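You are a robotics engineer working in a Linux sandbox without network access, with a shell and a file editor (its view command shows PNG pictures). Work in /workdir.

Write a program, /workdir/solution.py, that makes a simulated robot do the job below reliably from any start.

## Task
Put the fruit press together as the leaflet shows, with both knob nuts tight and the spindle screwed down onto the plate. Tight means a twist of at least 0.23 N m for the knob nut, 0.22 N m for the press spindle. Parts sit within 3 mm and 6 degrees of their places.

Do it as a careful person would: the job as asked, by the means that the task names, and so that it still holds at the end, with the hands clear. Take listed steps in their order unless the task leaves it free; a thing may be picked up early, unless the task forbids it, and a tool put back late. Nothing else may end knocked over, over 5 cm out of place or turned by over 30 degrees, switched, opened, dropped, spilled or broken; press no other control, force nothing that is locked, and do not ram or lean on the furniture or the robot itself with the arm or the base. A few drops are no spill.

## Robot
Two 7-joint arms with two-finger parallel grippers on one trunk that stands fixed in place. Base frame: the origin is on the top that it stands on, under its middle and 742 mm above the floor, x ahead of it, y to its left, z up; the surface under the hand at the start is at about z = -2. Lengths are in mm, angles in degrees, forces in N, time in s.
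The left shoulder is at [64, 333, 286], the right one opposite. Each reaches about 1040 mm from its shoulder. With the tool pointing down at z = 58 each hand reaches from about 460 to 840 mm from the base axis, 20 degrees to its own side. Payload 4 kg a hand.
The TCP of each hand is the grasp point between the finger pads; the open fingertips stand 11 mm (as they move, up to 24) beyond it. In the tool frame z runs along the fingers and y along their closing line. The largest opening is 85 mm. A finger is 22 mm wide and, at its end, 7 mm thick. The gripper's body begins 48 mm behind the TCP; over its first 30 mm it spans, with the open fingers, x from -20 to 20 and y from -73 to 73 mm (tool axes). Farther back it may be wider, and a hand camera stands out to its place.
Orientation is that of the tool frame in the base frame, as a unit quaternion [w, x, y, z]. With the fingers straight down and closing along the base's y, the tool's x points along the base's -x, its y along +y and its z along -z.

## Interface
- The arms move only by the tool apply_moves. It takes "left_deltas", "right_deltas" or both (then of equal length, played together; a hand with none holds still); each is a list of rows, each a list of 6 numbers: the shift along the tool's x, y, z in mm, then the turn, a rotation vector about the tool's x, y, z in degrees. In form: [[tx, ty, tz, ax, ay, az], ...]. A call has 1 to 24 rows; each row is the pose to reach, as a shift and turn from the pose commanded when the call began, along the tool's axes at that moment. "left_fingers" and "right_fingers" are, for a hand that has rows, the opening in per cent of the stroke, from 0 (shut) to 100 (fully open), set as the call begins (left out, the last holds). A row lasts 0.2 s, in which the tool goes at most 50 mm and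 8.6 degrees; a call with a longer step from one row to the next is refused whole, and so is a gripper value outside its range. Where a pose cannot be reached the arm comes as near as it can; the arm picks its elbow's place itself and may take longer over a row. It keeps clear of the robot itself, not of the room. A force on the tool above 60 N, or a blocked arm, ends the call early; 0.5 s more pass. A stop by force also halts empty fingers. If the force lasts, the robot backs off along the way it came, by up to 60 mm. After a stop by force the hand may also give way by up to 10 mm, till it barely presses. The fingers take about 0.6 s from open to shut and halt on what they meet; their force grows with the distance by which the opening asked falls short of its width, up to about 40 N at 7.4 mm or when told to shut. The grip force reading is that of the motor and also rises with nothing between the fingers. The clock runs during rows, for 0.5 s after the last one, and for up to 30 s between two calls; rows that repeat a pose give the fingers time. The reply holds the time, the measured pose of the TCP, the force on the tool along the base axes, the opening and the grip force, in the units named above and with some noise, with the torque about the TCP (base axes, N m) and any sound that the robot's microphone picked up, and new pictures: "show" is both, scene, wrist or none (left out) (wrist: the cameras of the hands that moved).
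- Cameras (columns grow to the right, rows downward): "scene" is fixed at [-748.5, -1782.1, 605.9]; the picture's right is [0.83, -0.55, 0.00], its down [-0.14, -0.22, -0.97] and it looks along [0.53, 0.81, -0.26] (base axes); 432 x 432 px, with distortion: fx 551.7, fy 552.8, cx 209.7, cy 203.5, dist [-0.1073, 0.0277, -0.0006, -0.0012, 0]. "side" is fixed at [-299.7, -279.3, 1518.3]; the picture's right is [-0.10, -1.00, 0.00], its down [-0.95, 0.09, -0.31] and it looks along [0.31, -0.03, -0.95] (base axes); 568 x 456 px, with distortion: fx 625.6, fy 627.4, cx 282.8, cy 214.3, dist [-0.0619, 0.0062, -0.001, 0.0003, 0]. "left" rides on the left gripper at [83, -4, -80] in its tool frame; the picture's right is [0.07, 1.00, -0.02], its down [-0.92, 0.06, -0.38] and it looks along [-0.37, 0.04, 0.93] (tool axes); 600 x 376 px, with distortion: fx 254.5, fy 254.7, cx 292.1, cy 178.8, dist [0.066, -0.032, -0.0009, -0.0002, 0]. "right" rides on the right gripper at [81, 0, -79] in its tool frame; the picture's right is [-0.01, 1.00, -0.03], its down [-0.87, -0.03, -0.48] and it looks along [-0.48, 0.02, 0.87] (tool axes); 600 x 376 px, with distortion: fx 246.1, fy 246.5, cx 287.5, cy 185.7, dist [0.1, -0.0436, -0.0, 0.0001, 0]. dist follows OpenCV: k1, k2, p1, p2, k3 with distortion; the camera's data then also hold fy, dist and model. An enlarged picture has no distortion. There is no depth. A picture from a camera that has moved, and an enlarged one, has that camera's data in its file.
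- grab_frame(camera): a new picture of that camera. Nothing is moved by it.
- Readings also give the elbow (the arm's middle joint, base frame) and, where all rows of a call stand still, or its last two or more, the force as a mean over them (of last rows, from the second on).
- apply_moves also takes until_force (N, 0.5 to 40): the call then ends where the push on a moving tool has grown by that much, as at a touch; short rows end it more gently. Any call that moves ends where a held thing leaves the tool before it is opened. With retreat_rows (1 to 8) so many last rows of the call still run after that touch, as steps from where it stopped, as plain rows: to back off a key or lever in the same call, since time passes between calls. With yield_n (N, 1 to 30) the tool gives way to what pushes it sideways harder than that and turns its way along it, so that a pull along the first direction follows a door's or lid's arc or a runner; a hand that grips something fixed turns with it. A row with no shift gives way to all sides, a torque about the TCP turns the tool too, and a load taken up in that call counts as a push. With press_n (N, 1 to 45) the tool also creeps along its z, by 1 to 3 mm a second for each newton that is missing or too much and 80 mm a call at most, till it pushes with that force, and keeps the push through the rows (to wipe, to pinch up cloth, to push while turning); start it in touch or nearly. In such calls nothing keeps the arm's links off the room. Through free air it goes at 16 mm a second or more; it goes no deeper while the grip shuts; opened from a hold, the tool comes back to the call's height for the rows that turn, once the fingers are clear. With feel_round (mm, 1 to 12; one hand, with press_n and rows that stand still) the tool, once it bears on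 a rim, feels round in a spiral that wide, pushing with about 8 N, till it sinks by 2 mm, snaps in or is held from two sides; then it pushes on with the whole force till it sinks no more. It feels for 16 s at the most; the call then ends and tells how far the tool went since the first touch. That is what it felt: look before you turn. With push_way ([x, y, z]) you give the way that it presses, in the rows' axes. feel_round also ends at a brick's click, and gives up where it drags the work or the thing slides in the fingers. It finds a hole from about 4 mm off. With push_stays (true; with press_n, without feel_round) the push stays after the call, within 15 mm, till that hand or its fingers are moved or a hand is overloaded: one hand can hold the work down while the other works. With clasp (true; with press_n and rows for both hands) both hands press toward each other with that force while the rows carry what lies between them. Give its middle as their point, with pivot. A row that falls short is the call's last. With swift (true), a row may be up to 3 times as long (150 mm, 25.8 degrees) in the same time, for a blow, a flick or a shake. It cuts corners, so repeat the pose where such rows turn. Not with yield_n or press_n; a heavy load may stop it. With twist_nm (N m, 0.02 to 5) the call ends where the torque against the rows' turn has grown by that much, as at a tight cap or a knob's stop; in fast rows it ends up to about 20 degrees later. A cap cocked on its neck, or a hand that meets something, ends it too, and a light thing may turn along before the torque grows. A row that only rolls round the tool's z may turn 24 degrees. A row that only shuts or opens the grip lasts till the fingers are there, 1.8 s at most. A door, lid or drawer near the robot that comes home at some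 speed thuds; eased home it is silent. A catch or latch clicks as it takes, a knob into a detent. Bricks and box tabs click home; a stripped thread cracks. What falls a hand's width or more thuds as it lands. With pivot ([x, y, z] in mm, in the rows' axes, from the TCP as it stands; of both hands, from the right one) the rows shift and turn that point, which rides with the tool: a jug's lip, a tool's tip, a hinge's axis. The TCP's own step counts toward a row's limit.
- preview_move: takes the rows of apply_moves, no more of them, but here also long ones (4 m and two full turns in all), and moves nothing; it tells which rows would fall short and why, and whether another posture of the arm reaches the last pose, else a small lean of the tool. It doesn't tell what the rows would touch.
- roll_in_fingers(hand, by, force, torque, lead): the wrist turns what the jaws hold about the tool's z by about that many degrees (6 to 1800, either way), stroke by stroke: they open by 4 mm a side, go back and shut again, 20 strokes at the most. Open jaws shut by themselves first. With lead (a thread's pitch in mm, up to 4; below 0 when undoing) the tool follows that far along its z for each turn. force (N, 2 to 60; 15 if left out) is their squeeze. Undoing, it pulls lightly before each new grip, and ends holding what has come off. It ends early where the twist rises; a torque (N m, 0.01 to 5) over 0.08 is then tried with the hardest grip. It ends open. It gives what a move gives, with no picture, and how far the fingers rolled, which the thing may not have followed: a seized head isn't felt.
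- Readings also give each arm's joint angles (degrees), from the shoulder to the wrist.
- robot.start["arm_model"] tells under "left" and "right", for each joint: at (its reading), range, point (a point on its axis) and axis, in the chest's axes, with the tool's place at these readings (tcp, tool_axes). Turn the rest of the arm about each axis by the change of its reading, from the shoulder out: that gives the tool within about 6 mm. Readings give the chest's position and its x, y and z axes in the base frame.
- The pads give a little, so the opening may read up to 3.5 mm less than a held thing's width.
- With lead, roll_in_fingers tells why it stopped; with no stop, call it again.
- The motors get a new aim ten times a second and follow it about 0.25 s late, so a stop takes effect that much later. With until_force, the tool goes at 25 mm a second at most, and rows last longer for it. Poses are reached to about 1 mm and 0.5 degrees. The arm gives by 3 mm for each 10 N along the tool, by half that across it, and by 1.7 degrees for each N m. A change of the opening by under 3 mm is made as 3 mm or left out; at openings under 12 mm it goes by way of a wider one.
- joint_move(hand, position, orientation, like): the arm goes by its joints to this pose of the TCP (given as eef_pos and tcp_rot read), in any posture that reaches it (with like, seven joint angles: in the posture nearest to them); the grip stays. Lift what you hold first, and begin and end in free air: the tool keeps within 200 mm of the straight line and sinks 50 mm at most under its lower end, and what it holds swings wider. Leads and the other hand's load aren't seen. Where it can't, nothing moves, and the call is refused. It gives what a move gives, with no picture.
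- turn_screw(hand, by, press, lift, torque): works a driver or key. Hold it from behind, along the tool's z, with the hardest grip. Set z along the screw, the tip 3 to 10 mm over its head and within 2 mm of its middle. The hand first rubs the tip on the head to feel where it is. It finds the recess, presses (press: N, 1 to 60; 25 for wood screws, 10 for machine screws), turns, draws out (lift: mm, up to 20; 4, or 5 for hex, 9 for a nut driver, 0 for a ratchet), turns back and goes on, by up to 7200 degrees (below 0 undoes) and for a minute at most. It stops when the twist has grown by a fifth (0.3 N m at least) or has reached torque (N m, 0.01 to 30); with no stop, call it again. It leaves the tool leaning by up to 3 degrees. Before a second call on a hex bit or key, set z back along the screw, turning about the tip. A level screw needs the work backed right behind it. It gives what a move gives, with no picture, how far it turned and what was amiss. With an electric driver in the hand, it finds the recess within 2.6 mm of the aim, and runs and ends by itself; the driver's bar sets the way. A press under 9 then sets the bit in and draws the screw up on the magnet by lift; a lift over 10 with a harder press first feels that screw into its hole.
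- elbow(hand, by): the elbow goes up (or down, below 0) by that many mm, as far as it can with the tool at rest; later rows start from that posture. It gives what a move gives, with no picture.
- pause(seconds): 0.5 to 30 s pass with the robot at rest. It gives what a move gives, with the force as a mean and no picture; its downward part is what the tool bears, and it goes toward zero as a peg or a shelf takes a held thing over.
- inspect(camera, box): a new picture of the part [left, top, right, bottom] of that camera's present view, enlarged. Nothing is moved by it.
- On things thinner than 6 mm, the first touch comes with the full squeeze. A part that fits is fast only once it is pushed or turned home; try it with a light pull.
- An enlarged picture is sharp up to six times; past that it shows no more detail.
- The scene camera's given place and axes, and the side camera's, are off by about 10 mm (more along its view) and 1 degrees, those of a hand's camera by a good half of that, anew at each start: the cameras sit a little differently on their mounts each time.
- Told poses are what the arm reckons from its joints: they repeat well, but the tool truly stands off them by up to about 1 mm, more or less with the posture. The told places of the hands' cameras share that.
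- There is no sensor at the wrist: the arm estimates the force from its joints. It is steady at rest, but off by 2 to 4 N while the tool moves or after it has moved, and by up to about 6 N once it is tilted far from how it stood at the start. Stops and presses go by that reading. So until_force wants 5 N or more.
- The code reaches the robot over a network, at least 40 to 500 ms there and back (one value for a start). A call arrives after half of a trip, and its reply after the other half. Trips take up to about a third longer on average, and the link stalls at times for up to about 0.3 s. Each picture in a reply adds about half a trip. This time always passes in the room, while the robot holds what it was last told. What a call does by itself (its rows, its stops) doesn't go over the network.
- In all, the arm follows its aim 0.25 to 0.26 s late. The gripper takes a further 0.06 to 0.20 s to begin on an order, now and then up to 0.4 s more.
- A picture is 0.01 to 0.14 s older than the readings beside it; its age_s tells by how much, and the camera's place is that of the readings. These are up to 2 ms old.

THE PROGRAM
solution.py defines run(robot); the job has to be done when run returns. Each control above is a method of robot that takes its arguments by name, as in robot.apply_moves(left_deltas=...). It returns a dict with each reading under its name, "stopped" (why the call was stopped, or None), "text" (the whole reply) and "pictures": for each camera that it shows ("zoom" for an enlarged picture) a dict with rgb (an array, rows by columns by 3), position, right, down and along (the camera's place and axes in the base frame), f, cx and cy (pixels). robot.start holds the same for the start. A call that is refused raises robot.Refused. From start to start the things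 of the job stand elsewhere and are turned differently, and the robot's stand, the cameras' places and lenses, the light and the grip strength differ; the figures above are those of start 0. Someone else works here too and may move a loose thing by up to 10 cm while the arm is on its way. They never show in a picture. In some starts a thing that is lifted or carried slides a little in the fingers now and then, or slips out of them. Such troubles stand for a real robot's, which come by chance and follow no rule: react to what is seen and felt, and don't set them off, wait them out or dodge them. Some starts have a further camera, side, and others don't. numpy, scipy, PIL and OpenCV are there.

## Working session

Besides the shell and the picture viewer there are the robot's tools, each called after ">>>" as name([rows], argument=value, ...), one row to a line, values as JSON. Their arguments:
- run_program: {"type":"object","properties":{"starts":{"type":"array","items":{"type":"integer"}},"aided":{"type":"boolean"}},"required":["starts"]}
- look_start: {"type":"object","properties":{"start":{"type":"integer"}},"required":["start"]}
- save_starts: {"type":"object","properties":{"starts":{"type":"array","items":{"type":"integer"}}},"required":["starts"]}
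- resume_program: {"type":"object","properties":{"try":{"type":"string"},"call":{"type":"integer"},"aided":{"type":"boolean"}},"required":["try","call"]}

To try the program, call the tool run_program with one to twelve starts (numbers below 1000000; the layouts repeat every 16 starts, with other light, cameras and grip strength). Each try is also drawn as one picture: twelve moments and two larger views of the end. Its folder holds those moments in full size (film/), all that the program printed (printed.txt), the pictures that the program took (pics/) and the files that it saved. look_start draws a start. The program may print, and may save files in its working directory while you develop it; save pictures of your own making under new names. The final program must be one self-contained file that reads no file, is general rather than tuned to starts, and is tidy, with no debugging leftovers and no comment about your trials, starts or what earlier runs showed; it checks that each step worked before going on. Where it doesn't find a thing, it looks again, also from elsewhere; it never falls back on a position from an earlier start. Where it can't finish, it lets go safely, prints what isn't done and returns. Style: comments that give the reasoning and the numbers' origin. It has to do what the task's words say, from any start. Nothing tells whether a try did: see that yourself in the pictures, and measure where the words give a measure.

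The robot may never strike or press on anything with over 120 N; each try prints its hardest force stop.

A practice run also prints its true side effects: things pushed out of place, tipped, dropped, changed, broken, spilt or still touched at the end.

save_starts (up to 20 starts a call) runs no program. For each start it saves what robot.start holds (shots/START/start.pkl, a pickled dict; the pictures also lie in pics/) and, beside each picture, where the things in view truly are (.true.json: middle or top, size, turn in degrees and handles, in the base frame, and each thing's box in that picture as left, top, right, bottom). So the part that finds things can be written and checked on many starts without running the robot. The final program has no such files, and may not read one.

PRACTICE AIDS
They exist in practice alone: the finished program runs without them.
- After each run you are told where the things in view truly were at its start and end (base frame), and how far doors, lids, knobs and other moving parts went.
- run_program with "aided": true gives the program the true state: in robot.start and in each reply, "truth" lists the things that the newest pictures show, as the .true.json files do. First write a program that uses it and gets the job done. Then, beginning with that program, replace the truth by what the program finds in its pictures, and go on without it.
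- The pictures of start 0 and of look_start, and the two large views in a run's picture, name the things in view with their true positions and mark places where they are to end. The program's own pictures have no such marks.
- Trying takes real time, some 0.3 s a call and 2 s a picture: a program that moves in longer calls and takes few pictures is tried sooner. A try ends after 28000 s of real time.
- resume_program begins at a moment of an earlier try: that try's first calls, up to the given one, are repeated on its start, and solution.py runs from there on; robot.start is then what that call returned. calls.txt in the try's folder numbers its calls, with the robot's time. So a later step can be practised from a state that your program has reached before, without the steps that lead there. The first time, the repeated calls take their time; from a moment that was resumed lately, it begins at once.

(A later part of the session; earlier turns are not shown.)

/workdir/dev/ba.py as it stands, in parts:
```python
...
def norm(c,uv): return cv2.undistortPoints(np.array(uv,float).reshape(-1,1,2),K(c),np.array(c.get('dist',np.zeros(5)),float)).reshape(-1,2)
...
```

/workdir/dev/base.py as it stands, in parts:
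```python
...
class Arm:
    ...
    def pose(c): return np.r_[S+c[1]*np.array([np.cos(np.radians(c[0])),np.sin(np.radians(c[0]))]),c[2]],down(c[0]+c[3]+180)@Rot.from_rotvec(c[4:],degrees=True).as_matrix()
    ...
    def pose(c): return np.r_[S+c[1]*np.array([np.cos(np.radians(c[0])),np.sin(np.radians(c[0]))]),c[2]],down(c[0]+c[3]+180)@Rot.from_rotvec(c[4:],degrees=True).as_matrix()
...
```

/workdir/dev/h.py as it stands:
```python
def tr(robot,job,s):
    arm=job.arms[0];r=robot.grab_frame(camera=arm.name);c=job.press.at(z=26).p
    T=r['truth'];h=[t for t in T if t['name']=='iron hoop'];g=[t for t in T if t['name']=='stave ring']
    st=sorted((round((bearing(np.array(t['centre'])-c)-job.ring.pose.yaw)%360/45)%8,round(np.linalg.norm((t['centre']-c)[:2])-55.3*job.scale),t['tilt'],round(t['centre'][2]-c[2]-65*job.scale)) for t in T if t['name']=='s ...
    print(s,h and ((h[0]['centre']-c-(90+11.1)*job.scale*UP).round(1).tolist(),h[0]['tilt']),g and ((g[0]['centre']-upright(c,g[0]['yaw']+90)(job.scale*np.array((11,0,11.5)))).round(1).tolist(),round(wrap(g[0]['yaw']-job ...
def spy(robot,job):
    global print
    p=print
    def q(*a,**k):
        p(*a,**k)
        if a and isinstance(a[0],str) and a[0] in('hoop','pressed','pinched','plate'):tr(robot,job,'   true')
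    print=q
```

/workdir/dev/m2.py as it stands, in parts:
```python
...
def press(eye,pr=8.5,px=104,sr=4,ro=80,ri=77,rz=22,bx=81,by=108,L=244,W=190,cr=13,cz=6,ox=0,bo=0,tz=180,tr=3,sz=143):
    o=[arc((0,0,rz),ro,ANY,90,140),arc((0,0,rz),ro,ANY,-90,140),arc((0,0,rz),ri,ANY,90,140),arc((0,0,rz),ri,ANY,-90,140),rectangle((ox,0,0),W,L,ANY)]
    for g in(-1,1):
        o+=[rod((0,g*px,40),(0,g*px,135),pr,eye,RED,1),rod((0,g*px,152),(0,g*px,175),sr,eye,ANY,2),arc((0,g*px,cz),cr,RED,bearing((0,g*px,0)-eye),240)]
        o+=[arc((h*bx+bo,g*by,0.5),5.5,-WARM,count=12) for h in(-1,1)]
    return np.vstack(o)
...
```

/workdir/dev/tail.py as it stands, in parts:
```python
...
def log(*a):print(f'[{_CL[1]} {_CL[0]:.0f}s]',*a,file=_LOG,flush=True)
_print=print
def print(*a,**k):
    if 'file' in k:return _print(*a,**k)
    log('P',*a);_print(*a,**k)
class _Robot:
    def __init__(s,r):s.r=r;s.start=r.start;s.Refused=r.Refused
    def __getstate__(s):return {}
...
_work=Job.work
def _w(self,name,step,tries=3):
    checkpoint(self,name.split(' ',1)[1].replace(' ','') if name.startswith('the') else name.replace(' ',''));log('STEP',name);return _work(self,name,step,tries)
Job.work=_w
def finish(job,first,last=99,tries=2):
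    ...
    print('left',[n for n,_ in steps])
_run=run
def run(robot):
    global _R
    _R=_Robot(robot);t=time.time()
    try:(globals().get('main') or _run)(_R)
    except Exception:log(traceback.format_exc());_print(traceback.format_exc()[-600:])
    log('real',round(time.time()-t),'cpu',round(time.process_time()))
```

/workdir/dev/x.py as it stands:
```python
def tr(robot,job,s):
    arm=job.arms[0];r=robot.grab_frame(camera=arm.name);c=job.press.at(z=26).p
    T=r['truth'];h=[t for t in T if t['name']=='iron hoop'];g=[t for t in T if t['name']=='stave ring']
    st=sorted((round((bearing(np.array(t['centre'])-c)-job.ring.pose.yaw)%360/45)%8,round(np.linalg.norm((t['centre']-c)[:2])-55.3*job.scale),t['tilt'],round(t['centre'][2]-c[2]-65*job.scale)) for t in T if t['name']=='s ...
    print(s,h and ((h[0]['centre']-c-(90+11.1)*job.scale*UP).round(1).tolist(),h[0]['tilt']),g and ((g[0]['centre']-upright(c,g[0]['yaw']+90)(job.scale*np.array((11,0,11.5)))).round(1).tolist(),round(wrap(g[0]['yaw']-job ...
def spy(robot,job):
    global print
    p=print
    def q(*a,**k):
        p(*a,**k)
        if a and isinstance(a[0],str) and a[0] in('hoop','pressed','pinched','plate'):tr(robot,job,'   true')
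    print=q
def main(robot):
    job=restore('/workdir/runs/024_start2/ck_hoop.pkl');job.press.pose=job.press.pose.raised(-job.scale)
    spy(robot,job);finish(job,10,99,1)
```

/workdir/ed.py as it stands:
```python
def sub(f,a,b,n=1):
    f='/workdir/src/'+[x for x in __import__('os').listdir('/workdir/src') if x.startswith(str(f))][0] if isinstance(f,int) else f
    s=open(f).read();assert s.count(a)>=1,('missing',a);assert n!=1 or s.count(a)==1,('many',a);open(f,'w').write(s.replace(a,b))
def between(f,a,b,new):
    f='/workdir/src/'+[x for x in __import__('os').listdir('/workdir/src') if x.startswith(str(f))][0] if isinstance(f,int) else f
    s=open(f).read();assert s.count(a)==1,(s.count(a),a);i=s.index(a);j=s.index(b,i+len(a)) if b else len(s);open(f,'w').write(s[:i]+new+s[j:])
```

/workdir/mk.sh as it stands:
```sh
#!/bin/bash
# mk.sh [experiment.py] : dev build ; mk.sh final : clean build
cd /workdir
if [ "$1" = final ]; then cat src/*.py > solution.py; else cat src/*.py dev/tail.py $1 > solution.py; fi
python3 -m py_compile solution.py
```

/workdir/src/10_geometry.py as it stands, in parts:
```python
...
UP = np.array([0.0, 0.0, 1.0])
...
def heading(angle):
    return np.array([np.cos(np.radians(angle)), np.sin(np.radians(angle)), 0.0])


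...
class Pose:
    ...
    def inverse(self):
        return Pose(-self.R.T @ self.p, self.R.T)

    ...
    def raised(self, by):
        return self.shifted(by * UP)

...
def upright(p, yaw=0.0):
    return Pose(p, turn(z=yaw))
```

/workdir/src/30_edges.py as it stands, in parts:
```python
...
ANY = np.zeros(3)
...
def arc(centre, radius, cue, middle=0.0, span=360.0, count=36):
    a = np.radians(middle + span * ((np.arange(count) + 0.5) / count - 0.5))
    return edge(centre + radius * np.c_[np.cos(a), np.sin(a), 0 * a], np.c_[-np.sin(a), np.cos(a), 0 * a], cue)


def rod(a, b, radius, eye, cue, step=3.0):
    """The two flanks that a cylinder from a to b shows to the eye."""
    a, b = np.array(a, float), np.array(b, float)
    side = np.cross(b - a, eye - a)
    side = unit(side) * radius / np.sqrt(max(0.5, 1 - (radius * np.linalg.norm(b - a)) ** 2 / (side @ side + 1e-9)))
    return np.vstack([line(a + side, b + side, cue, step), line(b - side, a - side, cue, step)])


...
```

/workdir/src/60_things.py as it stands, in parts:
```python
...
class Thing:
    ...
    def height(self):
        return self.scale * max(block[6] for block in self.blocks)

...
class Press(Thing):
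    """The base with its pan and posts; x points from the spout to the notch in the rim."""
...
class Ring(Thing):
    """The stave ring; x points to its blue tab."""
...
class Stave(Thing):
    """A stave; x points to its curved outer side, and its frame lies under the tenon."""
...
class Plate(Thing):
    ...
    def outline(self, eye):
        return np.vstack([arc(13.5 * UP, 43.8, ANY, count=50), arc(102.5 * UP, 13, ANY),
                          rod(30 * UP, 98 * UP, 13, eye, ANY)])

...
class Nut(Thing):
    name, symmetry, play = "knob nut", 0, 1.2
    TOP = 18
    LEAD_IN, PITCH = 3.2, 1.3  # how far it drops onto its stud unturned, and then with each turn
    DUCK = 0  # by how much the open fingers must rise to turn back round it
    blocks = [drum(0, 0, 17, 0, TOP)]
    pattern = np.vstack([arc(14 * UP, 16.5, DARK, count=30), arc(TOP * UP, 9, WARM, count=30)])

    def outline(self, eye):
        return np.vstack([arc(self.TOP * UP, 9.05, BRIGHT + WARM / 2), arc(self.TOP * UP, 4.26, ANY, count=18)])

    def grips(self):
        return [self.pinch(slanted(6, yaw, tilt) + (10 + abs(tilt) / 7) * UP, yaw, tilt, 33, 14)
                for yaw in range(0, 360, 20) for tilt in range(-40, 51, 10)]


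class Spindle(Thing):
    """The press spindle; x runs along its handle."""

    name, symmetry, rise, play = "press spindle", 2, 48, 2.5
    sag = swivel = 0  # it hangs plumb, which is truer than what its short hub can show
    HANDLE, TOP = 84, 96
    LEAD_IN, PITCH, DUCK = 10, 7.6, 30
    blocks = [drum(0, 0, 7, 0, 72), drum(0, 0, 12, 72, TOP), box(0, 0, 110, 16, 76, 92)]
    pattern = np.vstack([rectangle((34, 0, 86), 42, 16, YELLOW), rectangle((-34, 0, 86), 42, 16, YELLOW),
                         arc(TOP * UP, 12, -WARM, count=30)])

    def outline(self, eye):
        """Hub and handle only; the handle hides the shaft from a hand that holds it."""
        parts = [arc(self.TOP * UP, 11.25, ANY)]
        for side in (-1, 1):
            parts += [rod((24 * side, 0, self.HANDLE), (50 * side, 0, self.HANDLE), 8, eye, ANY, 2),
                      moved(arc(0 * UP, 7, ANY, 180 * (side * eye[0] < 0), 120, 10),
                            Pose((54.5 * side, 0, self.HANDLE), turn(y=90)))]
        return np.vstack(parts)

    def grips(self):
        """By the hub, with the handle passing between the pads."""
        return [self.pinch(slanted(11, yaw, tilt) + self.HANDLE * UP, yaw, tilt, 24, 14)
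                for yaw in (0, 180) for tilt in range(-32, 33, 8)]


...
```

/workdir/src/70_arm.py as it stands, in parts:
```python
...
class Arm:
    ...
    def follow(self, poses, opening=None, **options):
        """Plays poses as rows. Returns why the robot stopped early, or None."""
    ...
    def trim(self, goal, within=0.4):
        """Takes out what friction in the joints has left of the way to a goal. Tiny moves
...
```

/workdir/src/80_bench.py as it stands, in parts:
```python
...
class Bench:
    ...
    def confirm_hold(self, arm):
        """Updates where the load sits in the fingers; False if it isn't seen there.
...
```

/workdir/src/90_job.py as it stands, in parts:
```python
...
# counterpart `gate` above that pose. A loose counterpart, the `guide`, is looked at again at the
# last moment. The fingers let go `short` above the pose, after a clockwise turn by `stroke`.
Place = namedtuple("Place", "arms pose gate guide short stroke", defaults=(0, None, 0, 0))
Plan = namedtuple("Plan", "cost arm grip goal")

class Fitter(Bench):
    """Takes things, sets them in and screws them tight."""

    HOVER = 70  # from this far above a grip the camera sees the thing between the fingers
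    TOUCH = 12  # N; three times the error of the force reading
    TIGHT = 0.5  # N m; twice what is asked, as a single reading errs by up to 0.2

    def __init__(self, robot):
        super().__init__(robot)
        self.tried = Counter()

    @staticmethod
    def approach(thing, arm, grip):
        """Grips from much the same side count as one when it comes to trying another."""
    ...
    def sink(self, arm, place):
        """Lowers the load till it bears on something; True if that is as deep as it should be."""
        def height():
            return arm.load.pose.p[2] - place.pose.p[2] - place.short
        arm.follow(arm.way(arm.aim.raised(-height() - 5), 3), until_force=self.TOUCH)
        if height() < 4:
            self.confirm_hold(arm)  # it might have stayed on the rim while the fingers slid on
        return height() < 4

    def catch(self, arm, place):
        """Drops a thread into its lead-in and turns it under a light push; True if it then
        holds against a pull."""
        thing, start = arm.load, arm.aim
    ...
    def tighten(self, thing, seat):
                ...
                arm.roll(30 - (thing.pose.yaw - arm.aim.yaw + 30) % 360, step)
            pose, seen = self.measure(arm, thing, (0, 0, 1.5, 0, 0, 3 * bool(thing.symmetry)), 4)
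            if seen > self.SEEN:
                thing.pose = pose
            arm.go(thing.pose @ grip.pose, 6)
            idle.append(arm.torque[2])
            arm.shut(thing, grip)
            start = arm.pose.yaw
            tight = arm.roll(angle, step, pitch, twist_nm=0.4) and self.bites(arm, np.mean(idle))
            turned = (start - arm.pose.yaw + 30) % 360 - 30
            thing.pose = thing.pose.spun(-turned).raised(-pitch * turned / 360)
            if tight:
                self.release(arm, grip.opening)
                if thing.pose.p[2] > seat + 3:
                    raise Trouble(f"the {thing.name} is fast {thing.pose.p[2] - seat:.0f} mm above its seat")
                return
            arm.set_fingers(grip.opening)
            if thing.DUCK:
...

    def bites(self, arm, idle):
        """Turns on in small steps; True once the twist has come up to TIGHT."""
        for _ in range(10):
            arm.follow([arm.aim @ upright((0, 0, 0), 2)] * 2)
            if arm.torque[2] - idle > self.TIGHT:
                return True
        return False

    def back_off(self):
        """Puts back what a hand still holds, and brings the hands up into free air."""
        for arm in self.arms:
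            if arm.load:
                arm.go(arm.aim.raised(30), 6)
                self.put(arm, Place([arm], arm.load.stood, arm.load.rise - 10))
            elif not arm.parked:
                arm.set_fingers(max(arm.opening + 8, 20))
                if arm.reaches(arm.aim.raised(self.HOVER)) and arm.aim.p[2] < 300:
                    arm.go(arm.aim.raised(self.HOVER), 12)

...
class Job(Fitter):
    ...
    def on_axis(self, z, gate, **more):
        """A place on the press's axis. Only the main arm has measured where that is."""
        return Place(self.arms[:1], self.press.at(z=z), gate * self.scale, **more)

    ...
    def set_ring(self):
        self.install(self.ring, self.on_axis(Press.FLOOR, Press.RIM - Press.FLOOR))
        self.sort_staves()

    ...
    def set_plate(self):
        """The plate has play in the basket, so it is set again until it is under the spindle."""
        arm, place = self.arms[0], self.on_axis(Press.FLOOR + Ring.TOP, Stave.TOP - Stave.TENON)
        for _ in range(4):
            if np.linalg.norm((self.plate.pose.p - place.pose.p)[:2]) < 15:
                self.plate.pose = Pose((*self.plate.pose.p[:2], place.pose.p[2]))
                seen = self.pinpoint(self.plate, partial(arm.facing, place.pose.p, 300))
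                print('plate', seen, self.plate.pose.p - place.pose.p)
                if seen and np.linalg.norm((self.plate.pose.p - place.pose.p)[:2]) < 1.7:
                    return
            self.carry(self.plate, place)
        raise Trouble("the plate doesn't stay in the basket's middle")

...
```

View /workdir/v/a.png

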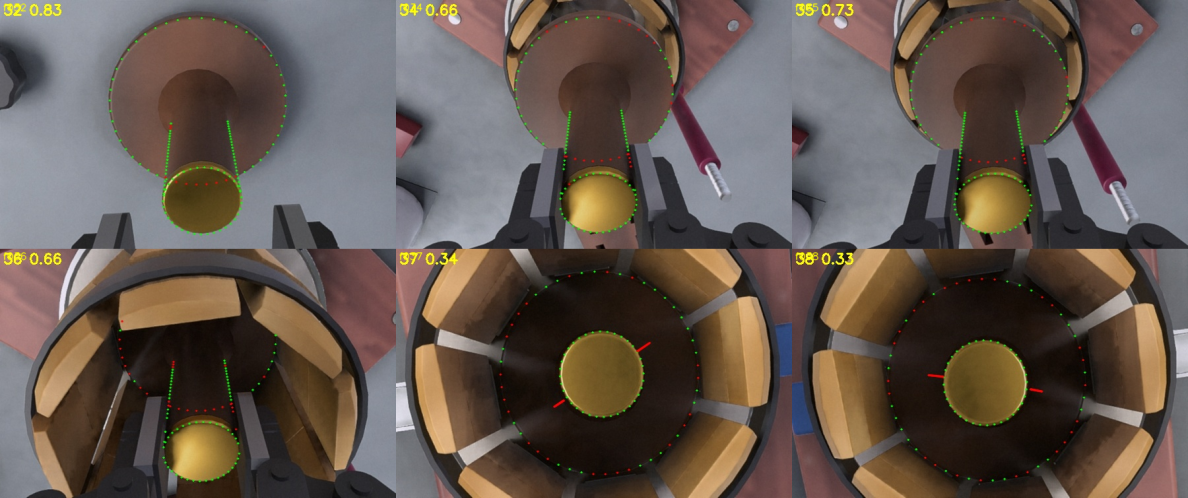

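```bash
cd /workdir && python3 - <<'E'
from ed import *
sub(60,"""        return np.vstack([arc(13.5 * UP, 43.8, ANY, count=50), arc(102.5 * UP, 13, ANY),
                          rod(30 * UP, 98 * UP, 13, eye, ANY)])""","""        cap = arc(102.5 * UP, 13, ANY)
        if np.hypot(eye[0], eye[1]) < 30:  # from overhead, the cap hides the stem
            return np.vstack([cap, arc(13.5 * UP, 43.8, ANY, count=24)])
        return np.vstack([cap, arc(13.5 * UP, 43.8, ANY, count=50), rod(30 * UP, 98 * UP, 13, eye, ANY)])""")
sub(90,'''after a clockwise turn by `stroke`.
Place = namedtuple("Place", "arms pose gate guide short stroke", defaults=(0, None, 0, 0))''','''after a clockwise turn by `stroke`.
# Where nothing leads a thing to the middle of its place, the place is `roomy`.
Place = namedtuple("Place", "arms pose gate guide short stroke roomy", defaults=(0, None, 0, 0, False))''')
sub(90,'''        if height() < 4:
            self.confirm_hold(arm)  # it might have stayed on the rim while the fingers slid on
        return height() < 4''','''        if height() < 4:
            self.confirm_hold(arm)  # it might have stayed on the rim while the fingers slid on
        if height() >= 4:
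            return False
        if place.roomy:  # the arm gives sideways as it bears down
            arm.trim(place.pose.raised(height() + 1) @ arm.hold.inverse())
        return True''')
sub(90,"self.on_axis(Press.FLOOR, Press.RIM - Press.FLOOR)","self.on_axis(Press.FLOOR, Press.RIM - Press.FLOOR, roomy=True)")
sub(90,"self.on_axis(Press.FLOOR + Ring.TOP, Stave.TOP - Stave.TENON)","self.on_axis(Press.FLOOR + Ring.TOP, Stave.TOP - Stave.TENON, roomy=True)")
E
./mk.sh dev/x.py
```

```text
(no output)
```

>>> resume_program(try="024_start2", call=260, aided=true)

```text
start 2: the program ran to its end; ended at 1539 s after 473 calls; force stops 0; side effects: none; picture: runs/045_start2/film.png
truly, at the start (base frame, mm): stave ring middle [361.0, 482.0, 10.0], turned -93.0 degrees; stave middle [199.0, 136.0, 59.0], turned 47.0 degrees; stave middle [166.0, 101.0, 59.0], turned 47.0 degrees; stave middle [133.0, 66.0, 59.0], turned 50.0 degrees; stave middle [100.0, 31.0, 59.0], turned 42.0 degrees; stave middle [242.0, 95.0, 59.0], turned -133.0 degrees; stave middle [209.0, 60.0, 59.0], turned -133.0 degrees; stave middle [176.0, 25.0, 59.0], turned -133.0 degrees; stave middle [144.0, -10.0, 59.0], turned -133.0 degrees; iron hoop middle [334.0, -195.0, 9.0], turned -114.0 degrees; pressing plate middle [521.0, 636.0, 48.0], turned -102.0 degrees; cross beam middle [194.0, 442.0, 14.0], turned -97.0 degrees; knob nut middle [238.0, 705.0, 8.0], turned -90.0 degrees; knob nut middle [430.0, 670.0, 8.0], turned -83.0 degrees; press spindle middle [498.0, -45.0, 51.0], turned 33.0 degrees; spindle block middle [498.0, -45.0, 19.0], turned -115.0 degrees
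truly, at the end (base frame, mm): stave ring middle [396.0, 212.0, 35.0], turned -98.0 degrees; stave middle [393.0, 266.0, 85.0], turned -8.0 degrees; stave middle [354.0, 256.0, 85.0], turned 37.0 degrees; stave middle [334.0, 221.0, 85.0], turned 83.0 degrees; stave middle [343.0, 182.0, 85.0], turned 128.0 degrees; stave middle [378.0, 161.0, 85.0], turned 172.0 degrees; stave middle [418.0, 171.0, 85.0], turned -143.0 degrees; stave middle [438.0, 206.0, 85.0], turned -99.0 degrees; stave middle [428.0, 246.0, 85.0], turned -52.0 degrees; iron hoop middle [385.0, 214.0, 120.0], turned -78.0 degrees; pressing plate middle [387.0, 214.0, 95.0], turned -140.0 degrees; cross beam middle [386.0, 214.0, 175.0], turned 81.0 degrees; knob nut middle [370.0, 117.0, 191.0], turned 142.0 degrees; knob nut middle [401.0, 312.0, 191.0], turned -178.0 degrees; press spindle middle [386.0, 214.0, 191.0], turned 138.0 degrees; leaflet middle [709.0, 259.0, 126.0], turned -98.0 degrees
hoop [ 2.74  9.25 17.71] [-0.74 -5.61] [0.64 0.75] -2.2
   true ([2.2, 11.1, 18.8], 5) ([0.9, 2.1, 0.5], -2.0) 8 5:-5/4 6:-6/5 7:-4/4
pressed -90 [  1.36  -0.42 -11.44] 10.965541582647248 [1.  0.5 4.7]
   true ([-1.8, 4.1, 8.8], 6) ([1.8, 1.8, 0.5], -0.0) 8 0:0/2 6:-4/3 7:-2/2
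hoop [-0.56  6.9   5.02] [ 6.04 -4.97] [1.68 0.97] -0.7
   true ([-1.8, 8.1, 5.8], 7) ([1.8, 1.8, 0.5], -0.0) 8 0:-2/3 5:-4/2 6:-7/5 7:-4/4
pressed -45 [  2.39  -1.81 -10.75] 0.46554158264724776 [-0.1 -0.5 13.7]
   true ([-0.8, 7.1, 0.8], 0) ([1.8, 2.8, 0.5], -0.0) 8 0:-2/2 6:-6/4 7:-4/3
hoop [-2.62  6.42 -0.4 ] [ 0.54 -0.83] [-0.28  2.15] -1.5
   true ([-2.8, 7.1, 0.8], 1) ([-0.2, 3.0, 0.5], -1.0) 8 0:-3/3 6:-6/4 7:-5/3
pinched -45 [ 0.09  0.29 -0.02] 12.8 [0.6 2.4 1. ]
   true ([-0.8, 0.1, 0.8], 0) ([-0.2, -0.4, 0.5], 1.0) 8 
hoop [-0.62 -0.62 -0.81] [-0.23 -0.21] [-0.26 -0.99] 1.0
   true ([-0.8, 0.1, -0.2], 0) ([-0.2, -0.4, 0.5], 1.0) 8 
plate True [1.88 0.92 0.48]
   true ([-0.8, 0.1, -0.2], 0) ([-0.2, -0.4, 0.5], 1.0) 8 
plate True [ 0.84 -0.38  0.09]
   true ([-0.8, 0.1, -0.2], 0) ([-0.2, -0.4, 0.5], 1.0) 8 
left []
```

```bash
cd /workdir && L=runs/045_start2/log.txt; a=$(grep -n "STEP knob nut 2" $L | cut -d: -f1); sed -n "$((a-12)),$((a-2))p" $L | cut -c1-210; echo; a=$(grep -n "STEP the spindle" $L | cut -d: -f1); sed -n "$((a-9)),$((a+24))p" $L | cut -c1-210; echo ...; tail -22 $L | cut -c1-230
```

```text
[258 1087s]   fit 63 knob nut  0.96 54 x [ 0.    0.   -0.02  0.    0.    0.  ] at [370.4  116.52 182.54] yaw 55.4 lean 0.0  TRUE-fit [-0.4, 0.5, -0.2] tilt 0
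[259 1088s]     apply l (2, [0.0, 0.0, 0.0, 0.0, 0.0, 0.0])  -> [370.2, 116.4, 210.0] F [0.6, -0.6, -2.2] Tz 0.14 op 45.4 0.1 q3 39.7 q7 -75.1  
[260 1090s]     apply l (4, [0.0, 0.0, 0.0, 0.0, 0.0, 0.0]) {'left_fingers': 0.0} -> [370.0, 116.4, 210.1] F [1.4, 1.6, 1.8] Tz 0.35 op 30.1 80.3 q3 39.7 q7 -75.3  
[261 1092s]     apply l (8, [0.0, 0.0, 0.6, 0.0, 0.0, 179.9]) {'twist_nm': 0.4} -> [369.9, 116.5, 209.9] F [2.7, -1.3, -0.7] Tz -0.24 op 30.1 80.3 q3 26.3 q7 -63.2 stopped in row 2 (left hand): the torque grew 
[262 1093s]     apply l (2, [0.0, 0.0, 0.0, -0.0, -0.0, 2.0])  -> [369.9, 116.5, 209.7] F [-1.5, -2.4, 4.7] Tz 0.33 op 30.1 81.3 q3 26.2 q7 -62.4  
[263 1094s]     apply l (2, [0.0, 0.0, 0.0, 0.0, -0.0, 2.0])  -> [369.9, 116.5, 209.5] F [3.8, 0.6, -1.0] Tz 0.25 op 30.1 80.9 q3 25.7 q7 -60.3  
[264 1096s]     apply l (2, [0.0, 0.0, 0.0, -0.0, 0.0, 2.0])  -> [370.0, 116.8, 209.4] F [1.9, -1.5, -0.7] Tz -0.02 op 30.1 81.0 q3 25.2 q7 -58.1  
[265 1097s]     apply l (2, [0.0, 0.0, 0.0, -0.0, 0.0, 2.0])  -> [370.0, 116.8, 209.3] F [3.4, -1.2, -0.4] Tz -0.01 op 30.1 80.9 q3 24.8 q7 -56.5  
[266 1098s]     apply l (2, [0.0, 0.0, 0.0, 0.0, -0.0, 2.0])  -> [370.0, 116.8, 209.3] F [-2.0, -1.1, 2.4] Tz 0.81 op 30.1 80.5 q3 24.3 q7 -54.4  
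[267 1100s]     apply l (4, [0.0, 0.0, 0.0, 0.0, 0.0, 0.0]) {'left_fingers': 53.6} -> [369.8, 116.8, 210.1] F [1.5, 1.0, 1.3] Tz 0.13 op 46.1 0.1 q3 24.2 q7 -54.0  
[268 1102s]     apply l (7, [0.3, -0.2, -70.0, 0.0, 0.0, 0.0])  -> [369.7, 116.9, 280.3] F [-0.1, -0.7, -2.4] Tz 0.13 op 46.1 0.1 q3 24.2 q7 -56.8  

[378 1328s]     apply l (4, [0.0, 0.0, 0.0, 0.0, 0.0, 0.0]) {'left_fingers': 0.0} -> [400.8, 311.3, 210.2] F [0.0, 1.1, 0.9] Tz 0.33 op 30.1 80.5 q3 -65.3 q7 -71.4  
[379 1330s]     apply l (24, [0.0, 0.0, 0.4, 0.0, 0.0, 119.2]) {'twist_nm': 0.4} -> [400.8, 311.4, 209.9] F [0.3, -1.9, 1.3] Tz 0.22 op 30.1 80.4 q3 -67.4 q7 -63.1 stopped in row 3 (left hand): the torque grew 
[380 1331s]     apply l (2, [0.0, 0.0, 0.0, -0.0, -0.0, 2.0])  -> [400.6, 311.5, 209.7] F [1.2, -2.4, 0.4] Tz -0.13 op 30.1 80.2 q3 -67.8 q7 -61.9  
[381 1332s]     apply l (2, [0.0, 0.0, 0.0, -0.0, -0.0, 2.0])  -> [400.6, 311.4, 209.5] F [-1.0, 3.7, 0.4] Tz 0.61 op 30.1 80.7 q3 -68.3 q7 -60.3  
[382 1333s]     apply l (2, [0.0, 0.0, 0.0, 0.0, -0.0, 2.0])  -> [400.5, 311.5, 209.4] F [0.6, -2.9, 0.8] Tz 0.39 op 30.1 81.5 q3 -68.8 q7 -58.6  
[383 1334s]     apply l (2, [0.0, 0.0, 0.0, 0.0, -0.0, 2.0])  -> [400.5, 311.5, 209.3] F [-2.5, 2.4, 0.0] Tz 0.9 op 30.1 80.1 q3 -69.3 q7 -57.0  
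[384 1337s]     apply l (4, [0.0, 0.0, 0.0, 0.0, 0.0, 0.0]) {'left_fingers': 53.6} -> [400.4, 311.7, 209.0] F [0.3, 0.8, 0.5] Tz 0.41 op 46.1 0.1 q3 -69.3 q7 -57.0  
[385 1340s]     apply l (7, [-0.1, -0.3, -70.0, 0.0, 0.0, 0.0])  -> [400.0, 311.8, 280.7] F [-0.3, 0.8, -1.9] Tz 0.15 op 46.1 0.0 q3 -75.8 q7 -49.9  
[385 1340s] CHECKPOINT spindle 385
[385 1340s] STEP the spindle
[385 1340s] TAKE press spindle [498.   -44.     3.55] left cost 2.4 grip [ 0.    0.   93.98] yaw 0 tilt 0
[386 1343s]     joint l   -> [490.8, 158.8, 235.0] F [0.5, 1.3, 0.1] Tz 0.1 op 46.1 0.0 q3 -36.1 q7 -59.2  
[387 1346s]     joint l   -> [498.0, -44.3, 191.8] F [2.9, 0.7, 0.1] Tz 0.18 op 46.1 0.0 q3 -0.2 q7 -70.6  
[388 1348s]     apply l (3, [0.0, 0.0, 24.3, 0.0, 0.0, 0.0]) {'left_fingers': 43.5} -> [497.5, -43.7, 168.1] F [1.2, 1.0, 1.0] Tz 0.08 op 36.8 0.2 q3 -0.3 q7 -70.5  
[389 1348s]   fit 82 press spindle  0.93 108 x [-1.31 -1.32  0.3   0.    0.    3.39] at [497.53 -45.8    3.85] yaw 33.4 lean 0.0  TRUE-fit [0.5, 0.8, 1.2] tilt 0
[390 1350s]     apply l (8, [-1.3, 1.3, 31.7, 0.0, 0.0, -3.4]) {'until_force': 12} -> [496.9, -45.9, 135.2] F [-0.6, 0.2, 1.1] Tz 0.2 op 36.8 0.1 q3 0.6 q7 -73.5  
[391 1350s]   fit 83 press spindle  0.89 108 x [-0.01 -0.05  0.26  0.    0.    0.03] at [497.55 -45.84   4.11] yaw 33.4 lean 0.0  TRUE-fit [0.5, 0.8, 0.9] tilt 0
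[392 1354s]     apply l (9, [-0.0, 0.0, 37.7, 0.0, 0.0, -0.0]) {'until_force': 12} -> [497.5, -46.0, 97.4] F [0.5, -0.4, 1.6] Tz 0.01 op 36.8 0.1 q3 0.7 q7 -73.4  
[393 1356s]     apply l (4, [0.0, 0.0, 0.0, 0.0, 0.0, 0.0]) {'left_fingers': 0.0} -> [497.5, -46.1, 97.8] F [0.6, -0.1, 2.5] Tz 0.03 op 22.7 81.0 q3 0.7 q7 -73.4  
[394 1358s]     apply l (9, [0.0, 0.0, -78.0, 0.0, 0.0, 0.0])  -> [497.3, -45.6, 176.6] F [0.7, 1.0, -3.9] Tz 0.1 op 22.7 80.8 q3 1.0 q7 -73.3  
[395 1358s]   fit 84 press spindle HELD 0.97 108 x [-0.12 -0.34 -0.09  0.    0.   -0.01] at [497.43 -45.69  82.82] yaw 33.4 lean 0.0  TRUE-fit [0.6, 0.7, 0.2] tilt 0
[396 1360s]     apply l (4, [0.0, 0.0, -85.5, 0.0, 0.0, 0.0])  -> [497.9, -45.8, 261.5] F [-0.1, 0.6, -2.4] Tz 0.01 op 22.7 81.0 q3 1.3 q7 -73.3  
[397 1363s]     joint l   -> [385.4, 214.8, 307.2] F [-0.3, -1.3, -1.7] Tz 0.22 op 22.7 81.1 q3 2.1 q7 -69.8  
[398 1364s]     apply l (2, [0.0, 0.0, 0.0, 0.0, 0.0, 0.0])  -> [385.4, 214.4, 307.0] F [-0.2, -1.3, -1.7] Tz 0.22 op 22.7 80.8 q3 2.1 q7 -69.8  
[399 1364s]   fit 85 press spindle HELD 0.95 108 x [ 0.1  -0.49  0.28  0.    0.   -0.06] at [386.15 213.81 213.5 ] yaw 50.9 lean 0.2  TRUE-fit [-0.1, 1.0, 0.6] tilt 0
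[400 1367s]     apply l (5, [-0.1, -0.5, 21.3, -0.0, 0.0, -0.1])  -> [385.5, 214.1, 285.9] F [0.5, 0.2, -2.3] Tz 0.12 op 22.7 80.7 q3 2.0 q7 -69.8  
[401 1367s]   fit 86 press spindle HELD 0.95 108 x [ 0.03  0.37 -0.    0.    0.   -0.05] at [385.98 213.76 192.4 ] yaw 50.9 lean 0.2  TRUE-fit [0.1, 1.1, -0.3] tilt 0
[402 1372s]     apply l (19, [0.0, 0.0, 0.0, 0.0, 0.0, 0.0]) {'press_n': 8, 'push_way': [0.001912212809536683, 0.000572212198307494, 0.999998008005702]} -> [385.7, 213.3, 272.4] F [-0.4, -0.4, 4.9] Tz 0.06 op 2
[403 1377s]     apply l (23, [1.0, -0.6, -0.0, 0.3, -0.6, 180.0]) {'press_n': 8, 'push_way': [0.001912212809536683, 0.000572212198307494, 0.999998008005702]} -> [386.5, 213.8, 268.7] F [0.6, -1.8, 6.9] Tz 0.12 
[404 1379s]     apply l (6, [-0.0, 0.0, -8.0, 0.0, 0.0, 0.0])  -> [386.5, 213.8, 268.8] F [4.5, -3.5, -10.3] Tz 0.11 op 22.7 80.5 q3 -17.0 q7 106.2  
[405 1382s]     apply l (4, [0.0, 0.0, 0.0, 0.0, 0.0, 0.0]) {'left_fingers': 43.5} -> [386.5, 213.8, 268.7] F [-0.3, 0.8, 1.6] Tz 0.09 op 36.8 0.0 q3 -17.0 q7 106.2  
[406 1384s]     apply l (7, [-0.1, 0.1, -70.0, 0.0, 0.0, 0.0])  -> [385.8, 215.0, 343.2] F [-1.0, 1.0, -2.0] Tz 0.04 op 36.8 0.1 q3 -16.9 q7 107.4  
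[407 1385s]     apply l (2, [0.5, -1.3, -3.5, 0.4, 0.2, -0.0])  -> [386.5, 213.4, 347.1] F [0.6, 1.2, -2.4] Tz 0.1 op 36.8 0.0 q3 -16.9 q7 107.5  
[408 1395s]     joint l   -> [385.5, 213.8, 341.3] F [1.7, 1.0, 0.3] Tz -0.01 op 36.8 0.1 q3 -5.2 q7 -70.8  
...
[454 1491s]     apply l (4, [0.0, 0.0, 0.0, 0.0, 0.0, 0.0]) {'left_fingers': 0.0} -> [386.2, 213.9, 249.1] F [2.5, -1.8, 0.6] Tz 0.07 op 22.7 81.5 q3 -6.4 q7 -90.2  
[455 1495s]     apply l (8, [0.0, 0.0, 3.6, 0.0, 0.0, 179.6]) {'twist_nm': 0.4} -> [386.3, 213.4, 245.3] F [1.3, -3.9, 0.1] Tz 0.21 op 22.7 80.1 q3 -98.5 q7 37.1  
[456 1497s]     apply l (4, [0.0, 0.0, 0.0, 0.0, 0.0, 0.0]) {'left_fingers': 43.5} -> [386.3, 213.3, 245.2] F [0.0, -0.3, -0.9] Tz 0.21 op 36.5 0.1 q3 -98.5 q7 37.3  
[457 1498s]     apply l (3, [0.0, 0.0, -30.0, 0.0, 0.0, 0.0])  -> [385.7, 213.7, 275.1] F [1.3, 1.0, -2.5] Tz 0.08 op 36.5 0.0 q3 -100.8 q7 39.1  
[458 1502s]     apply l (8, [0.0, 0.0, 0.0, -0.0, -0.0, -179.9])  -> [385.5, 213.7, 275.2] F [-0.4, -1.3, -0.2] Tz 0.19 op 36.5 0.1 q3 0.9 q7 -89.3  
[459 1502s]   fit 94 press spindle  0.54 108 x [0.   0.   0.26 0.   0.   0.31] at [385.8  213.88 151.12] yaw 70.3 lean 0.0  TRUE-fit [0.2, 0.1, -0.1] tilt 0
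[460 1504s]     apply l (6, [0.0, 0.0, 29.7, 0.0, 0.0, -0.3])  -> [385.8, 213.9, 245.5] F [2.6, 0.5, 0.2] Tz 0.17 op 36.5 0.1 q3 0.7 q7 -89.5  
[461 1506s]     apply l (4, [0.0, 0.0, 0.0, 0.0, 0.0, 0.0]) {'left_fingers': 0.0} -> [386.2, 213.8, 245.8] F [3.1, 0.3, 1.2] Tz 0.12 op 22.7 80.7 q3 0.7 q7 -89.5  
[462 1509s]     apply l (8, [0.0, 0.0, 3.6, 0.0, 0.0, 179.6]) {'twist_nm': 0.4} -> [386.2, 213.3, 242.1] F [0.1, -3.5, 1.6] Tz 0.1 op 22.7 80.7 q3 -100.0 q7 34.3  
[463 1511s]     apply l (4, [0.0, 0.0, 0.0, 0.0, 0.0, 0.0]) {'left_fingers': 43.5} -> [386.1, 213.6, 241.6] F [0.1, -1.2, -1.9] Tz 0.1 op 36.5 0.1 q3 -100.0 q7 34.2  
[464 1513s]     apply l (3, [0.0, 0.0, -30.0, 0.0, 0.0, 0.0])  -> [385.5, 213.8, 271.7] F [0.4, 0.3, -1.6] Tz 0.05 op 36.5 0.0 q3 -102.2 q7 36.3  
[465 1518s]     apply l (24, [0.0, 0.0, 0.0, -0.0, -0.0, -116.8])  -> [385.6, 213.8, 271.7] F [1.9, -1.5, 1.6] Tz 0.2 op 36.5 0.1 q3 -71.5 q7 -49.8  
[466 1522s]     apply l (13, [0.0, 0.0, 0.0, 0.0, 0.0, -63.3])  -> [385.8, 213.9, 271.3] F [0.1, 0.3, -1.2] Tz 0.13 op 36.5 0.1 q3 -54.0 q7 -103.3  
[467 1522s]   fit 95 press spindle  0.66 108 x [ 0.    0.   -0.08  0.    0.   -0.31] at [385.8  213.88 147.42] yaw 70.4 lean 0.0  TRUE-fit [0.2, 0.1, -0.4] tilt 0
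[468 1524s]     apply l (7, [-0.0, -0.0, 30.1, 0.0, 0.0, 0.3])  -> [385.9, 214.0, 241.2] F [-0.6, 0.2, -0.9] Tz 0.01 op 36.5 0.1 q3 -54.0 q7 -106.1  
[469 1526s]     apply l (4, [0.0, 0.0, 0.0, 0.0, 0.0, 0.0]) {'left_fingers': 0.0} -> [386.4, 213.8, 241.4] F [2.3, 0.2, 1.0] Tz 0.11 op 22.7 80.4 q3 -54.2 q7 -105.6  
[470 1533s]     apply l (24, [0.0, 0.0, 2.4, 0.0, 0.0, 117.0]) {'twist_nm': 0.4} -> [386.3, 213.6, 239.3] F [-0.2, -0.1, -0.6] Tz 0.12 op 22.7 80.7 q3 -85.2 q7 -17.7 stopped in row 24 (left hand): the torque grew by the amount ask
[471 1535s]     apply l (2, [0.0, 0.0, 0.0, -0.0, 0.0, 2.0])  -> [386.3, 213.6, 239.3] F [-1.0, -0.5, -0.6] Tz 1.19 op 22.7 80.5 q3 -85.1 q7 -17.5  
[472 1536s]     apply l (4, [0.0, 0.0, 0.0, 0.0, 0.0, 0.0]) {'left_fingers': 43.5} -> [386.3, 213.6, 239.2] F [0.5, -1.0, 1.0] Tz 0.23 op 36.5 0.1 q3 -85.6 q7 -16.0  
[473 1539s]     apply l (7, [-0.0, 0.3, -70.0, 0.0, 0.0, 0.0])  -> [386.1, 213.6, 309.3] F [-0.6, 0.1, -2.3] Tz 0.06 op 36.5 0.1 q3 -91.3 q7 -11.3  
[473 1539s] P left []
[473 1539s] real 849 cpu 10
```

View /workdir/runs/045_start2/film.png

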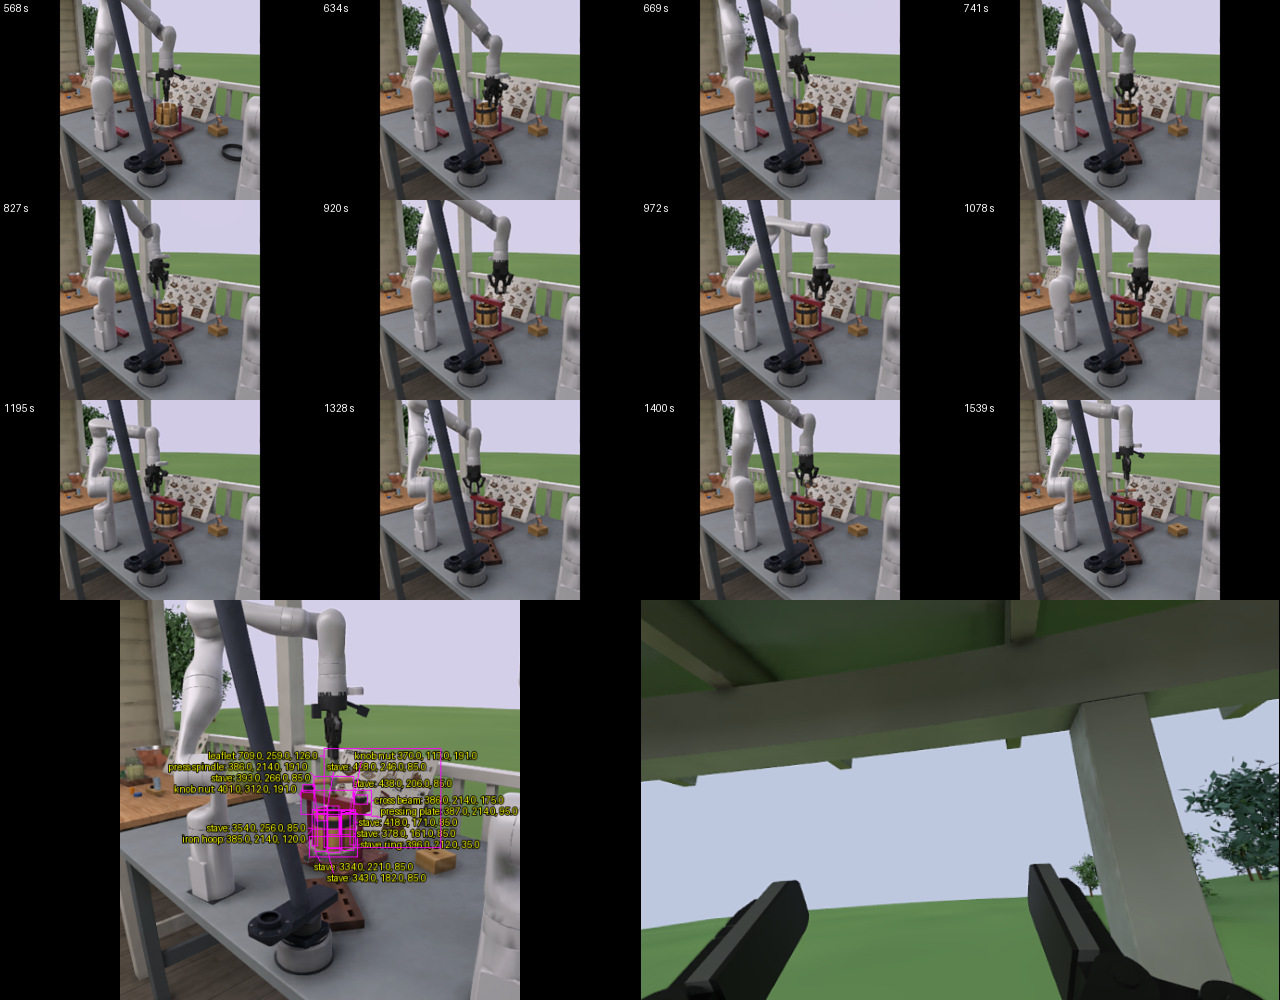

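```bash
cd /workdir && cat > dev/tz.py <<'E'
import re,sys
out=[];on=False
for l in open(f'/workdir/runs/{sys.argv[1]}/log.txt'):
    if 'STEP' in l:
        on='nut' in l or 'spindle' in l
        if on:out.append('\n'+l.split('STEP')[1].strip()+':')
    if not on:continue
    m=re.search(r'fit \d+ (knob nut|press spindle)  .* at \[ *\S+ +\S+ +(\S+?) *\]',l)
    if m:out.append(f'| z{float(m[2]):.1f}')
    m=re.search(r'apply . \((\d+), \[(.*?)\]\) (.*?)->.*Tz (\S+) op (\S+) (\S+)',l)
    if m and float(m[6])>30:
        a=float(m[2].split(',')[-1]);out.append((f'{a:.0f}/{m[1]}' if abs(a)>3 else '+' if a else '')+('S'+re.search(r'row (\d+)',l)[1] if 'stopped in row' in l else '')+('=' if abs(a)>3 else '')+m[4])
print(' '.join(out))
E
python3 dev/tz.py 045_start2
```

```text
knob nut 1: | z-2.1 | z-2.0 0.19 0.13 0.06 0.06 0.26 0.15 180/23=0.24 0.27 | z188.9 0.23 180/8=0.26 | z188.6 0.15 180/8=0.25 | z187.7 0.23 180/8=0.27 | z187.3 0.09 180/8=0.12 | z187.3 0.24 180/8=0.05 | z186.1 0.13 180/9=0.13 | z185.2 0.08 180/8=0.13 | z185.0 0.11 180/9=0.15 | z184.1 0.02 180/8=0.13 | z183.9 0.14 180/8=0.05 | z183.2 0.24 180/9=0.0 | z182.5 0.35 180/8S2=-0.24 +0.33 +0.25 +-0.02 +-0.01 +0.81 
knob nut 2: | z-2.1 | z-2.1 0.25 0.3 0.11 0.09 0.32 0.21 180/23=0.34 0.24 | z189.6 0.19 180/8=0.2 | z188.5 0.25 180/8=0.12 | z187.9 0.4 180/8=0.3 | z187.4 0.21 180/8=0.14 | z186.7 0.08 180/9=0.22 | z186.0 0.23 180/9=0.23 | z185.5 0.21 180/8=0.03 | z184.6 0.05 180/9=0.21 | z184.1 0.15 180/9=0.14 | z183.8 0.21 180/8=0.07 | z182.6 0.23 180/8=0.19 | z182.4 0.12 117/24S6=-0.08 +0.5 +0.16 +0.48 +0.13 +0.22 +0.27 +-0.13 +0.44 +-0.05 +0.35 | z182.8 0.33 119/24S3=0.22 +-0.13 +0.61 +0.39 +0.9 
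the spindle: | z3.9 | z4.1 0.03 0.1 0.01 0.22 +0.12 0.06 180/23=0.12 0.11 | z175.4 0.1 161/8=0.09 | z172.7 0.2 181/9=0.11 | z169.0 0.08 180/9=0.13 | z165.6 0.16 180/8=0.14 | z161.8 0.14 180/9=0.12 | z158.2 0.11 180/8=0.15 | z154.5 0.07 180/8=0.21 | z151.1 0.12 180/8=0.1 | z147.4 0.11 117/24S24=0.12 +1.19
```

```bash
cd /workdir && python3 - <<'E'
from ed import *
between(90,"    def bites(self","    def back_off(self",'''    def bites(self, arm, thing, idle):
        """Turns on in small steps; True once the twist stays above TIGHT. On a seated thread
        single readings scatter by 0.3 N m, so it takes the mean of six."""
        for _ in range(20):
            arm.follow([arm.aim @ upright((0, 0, 0), thing.CREEP)] * 2)
            twists = [arm.torque[2] - idle]
            while np.mean(twists) > self.TIGHT:
                if len(twists) == 6:
                    return True
                arm.follow([arm.aim])
                twists.append(arm.torque[2] - idle)
        return False

''')
sub(90,"self.bites(arm, np.mean(idle))","self.bites(arm, thing, np.median(idle))")
sub(90,"TIGHT = 0.5  # N m; twice what is asked, as a single reading errs by up to 0.2","TIGHT = 0.55  # N m; over twice what is asked, for the error of the reading")
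sub(60,"    DUCK = 0  # by","    CREEP = 2.0  # a turn in degrees that adds some 0.3 N m once it is seated\n    DUCK = 0  # by")
sub(60,"LEAD_IN, PITCH, DUCK = 10, 7.6, 30","LEAD_IN, PITCH, CREEP, DUCK = 10, 7.4, 0.7, 30")
sub(90,"turned = (start - arm.pose.yaw + 30) % 360 - 30","turned = (start - arm.pose.yaw + 30) % 360 - 30")
sub('dev/tail.py',"    log('P',*a);_print(*a,**k)","    log('P',*a)\n    if VERBOSE or str(a[0]).startswith(('Trouble','Not done','The press','END','left')):_print(*a,**k)\nVERBOSE=False")
sub('dev/tail.py',"    log('real',","    if _TR and _JOB:verdict(_JOB[0])\n    log('real',")
sub('dev/tail.py',"def _w(self,name,step,tries=3):\n","def _w(self,name,step,tries=3):\n    _JOB[:]=[self]\n")
sub('dev/tail.py',"_run=run\n",'''_JOB=[]
def verdict(job):
    T={}
    for cam in ('scene',job.arms[0].name):
        for t in _R.grab_frame(camera=cam)['truth']:T[t['name'],tuple(t['centre'])]=t
    if not hasattr(job,'studs'):return
    s=job.scale;P=job.press.pose;o=[];W={}
    N={'stave ring':[(11,0,37.5)],'iron hoop':[(0,0,127.1)],'pressing plate':[(0,0,100.5)],'cross beam':[(0,0,182)],'knob nut':[(0,y,199) for y in(-103,103)],'press spindle':[(0,0,200)],'stave':[55.25*heading(a)+90*UP for a in range(0,360,45)]}
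    for t in T.values():
        if t['name'] in N:
            d=min((P.inverse()(t['centre'])-s*np.array(n) for n in N[t['name']]),key=np.linalg.norm);W.setdefault(t['name'],[]).append((np.linalg.norm(d),t['tilt']));log('end',t['name'],d,t['tilt'])
    print('END',' '.join(f"{k.split()[-1]}{len(v) if len(N[k])>1 else ''}:{max(a for a,_ in v):.1f}/{max(b for _,b in v)}" for k,v in W.items()))
_run=run
''')
sub('dev/h.py',"    global print\n","    global print,VERBOSE\n    VERBOSE=True\n")
E
./mk.sh
```

```text
(no output)
```

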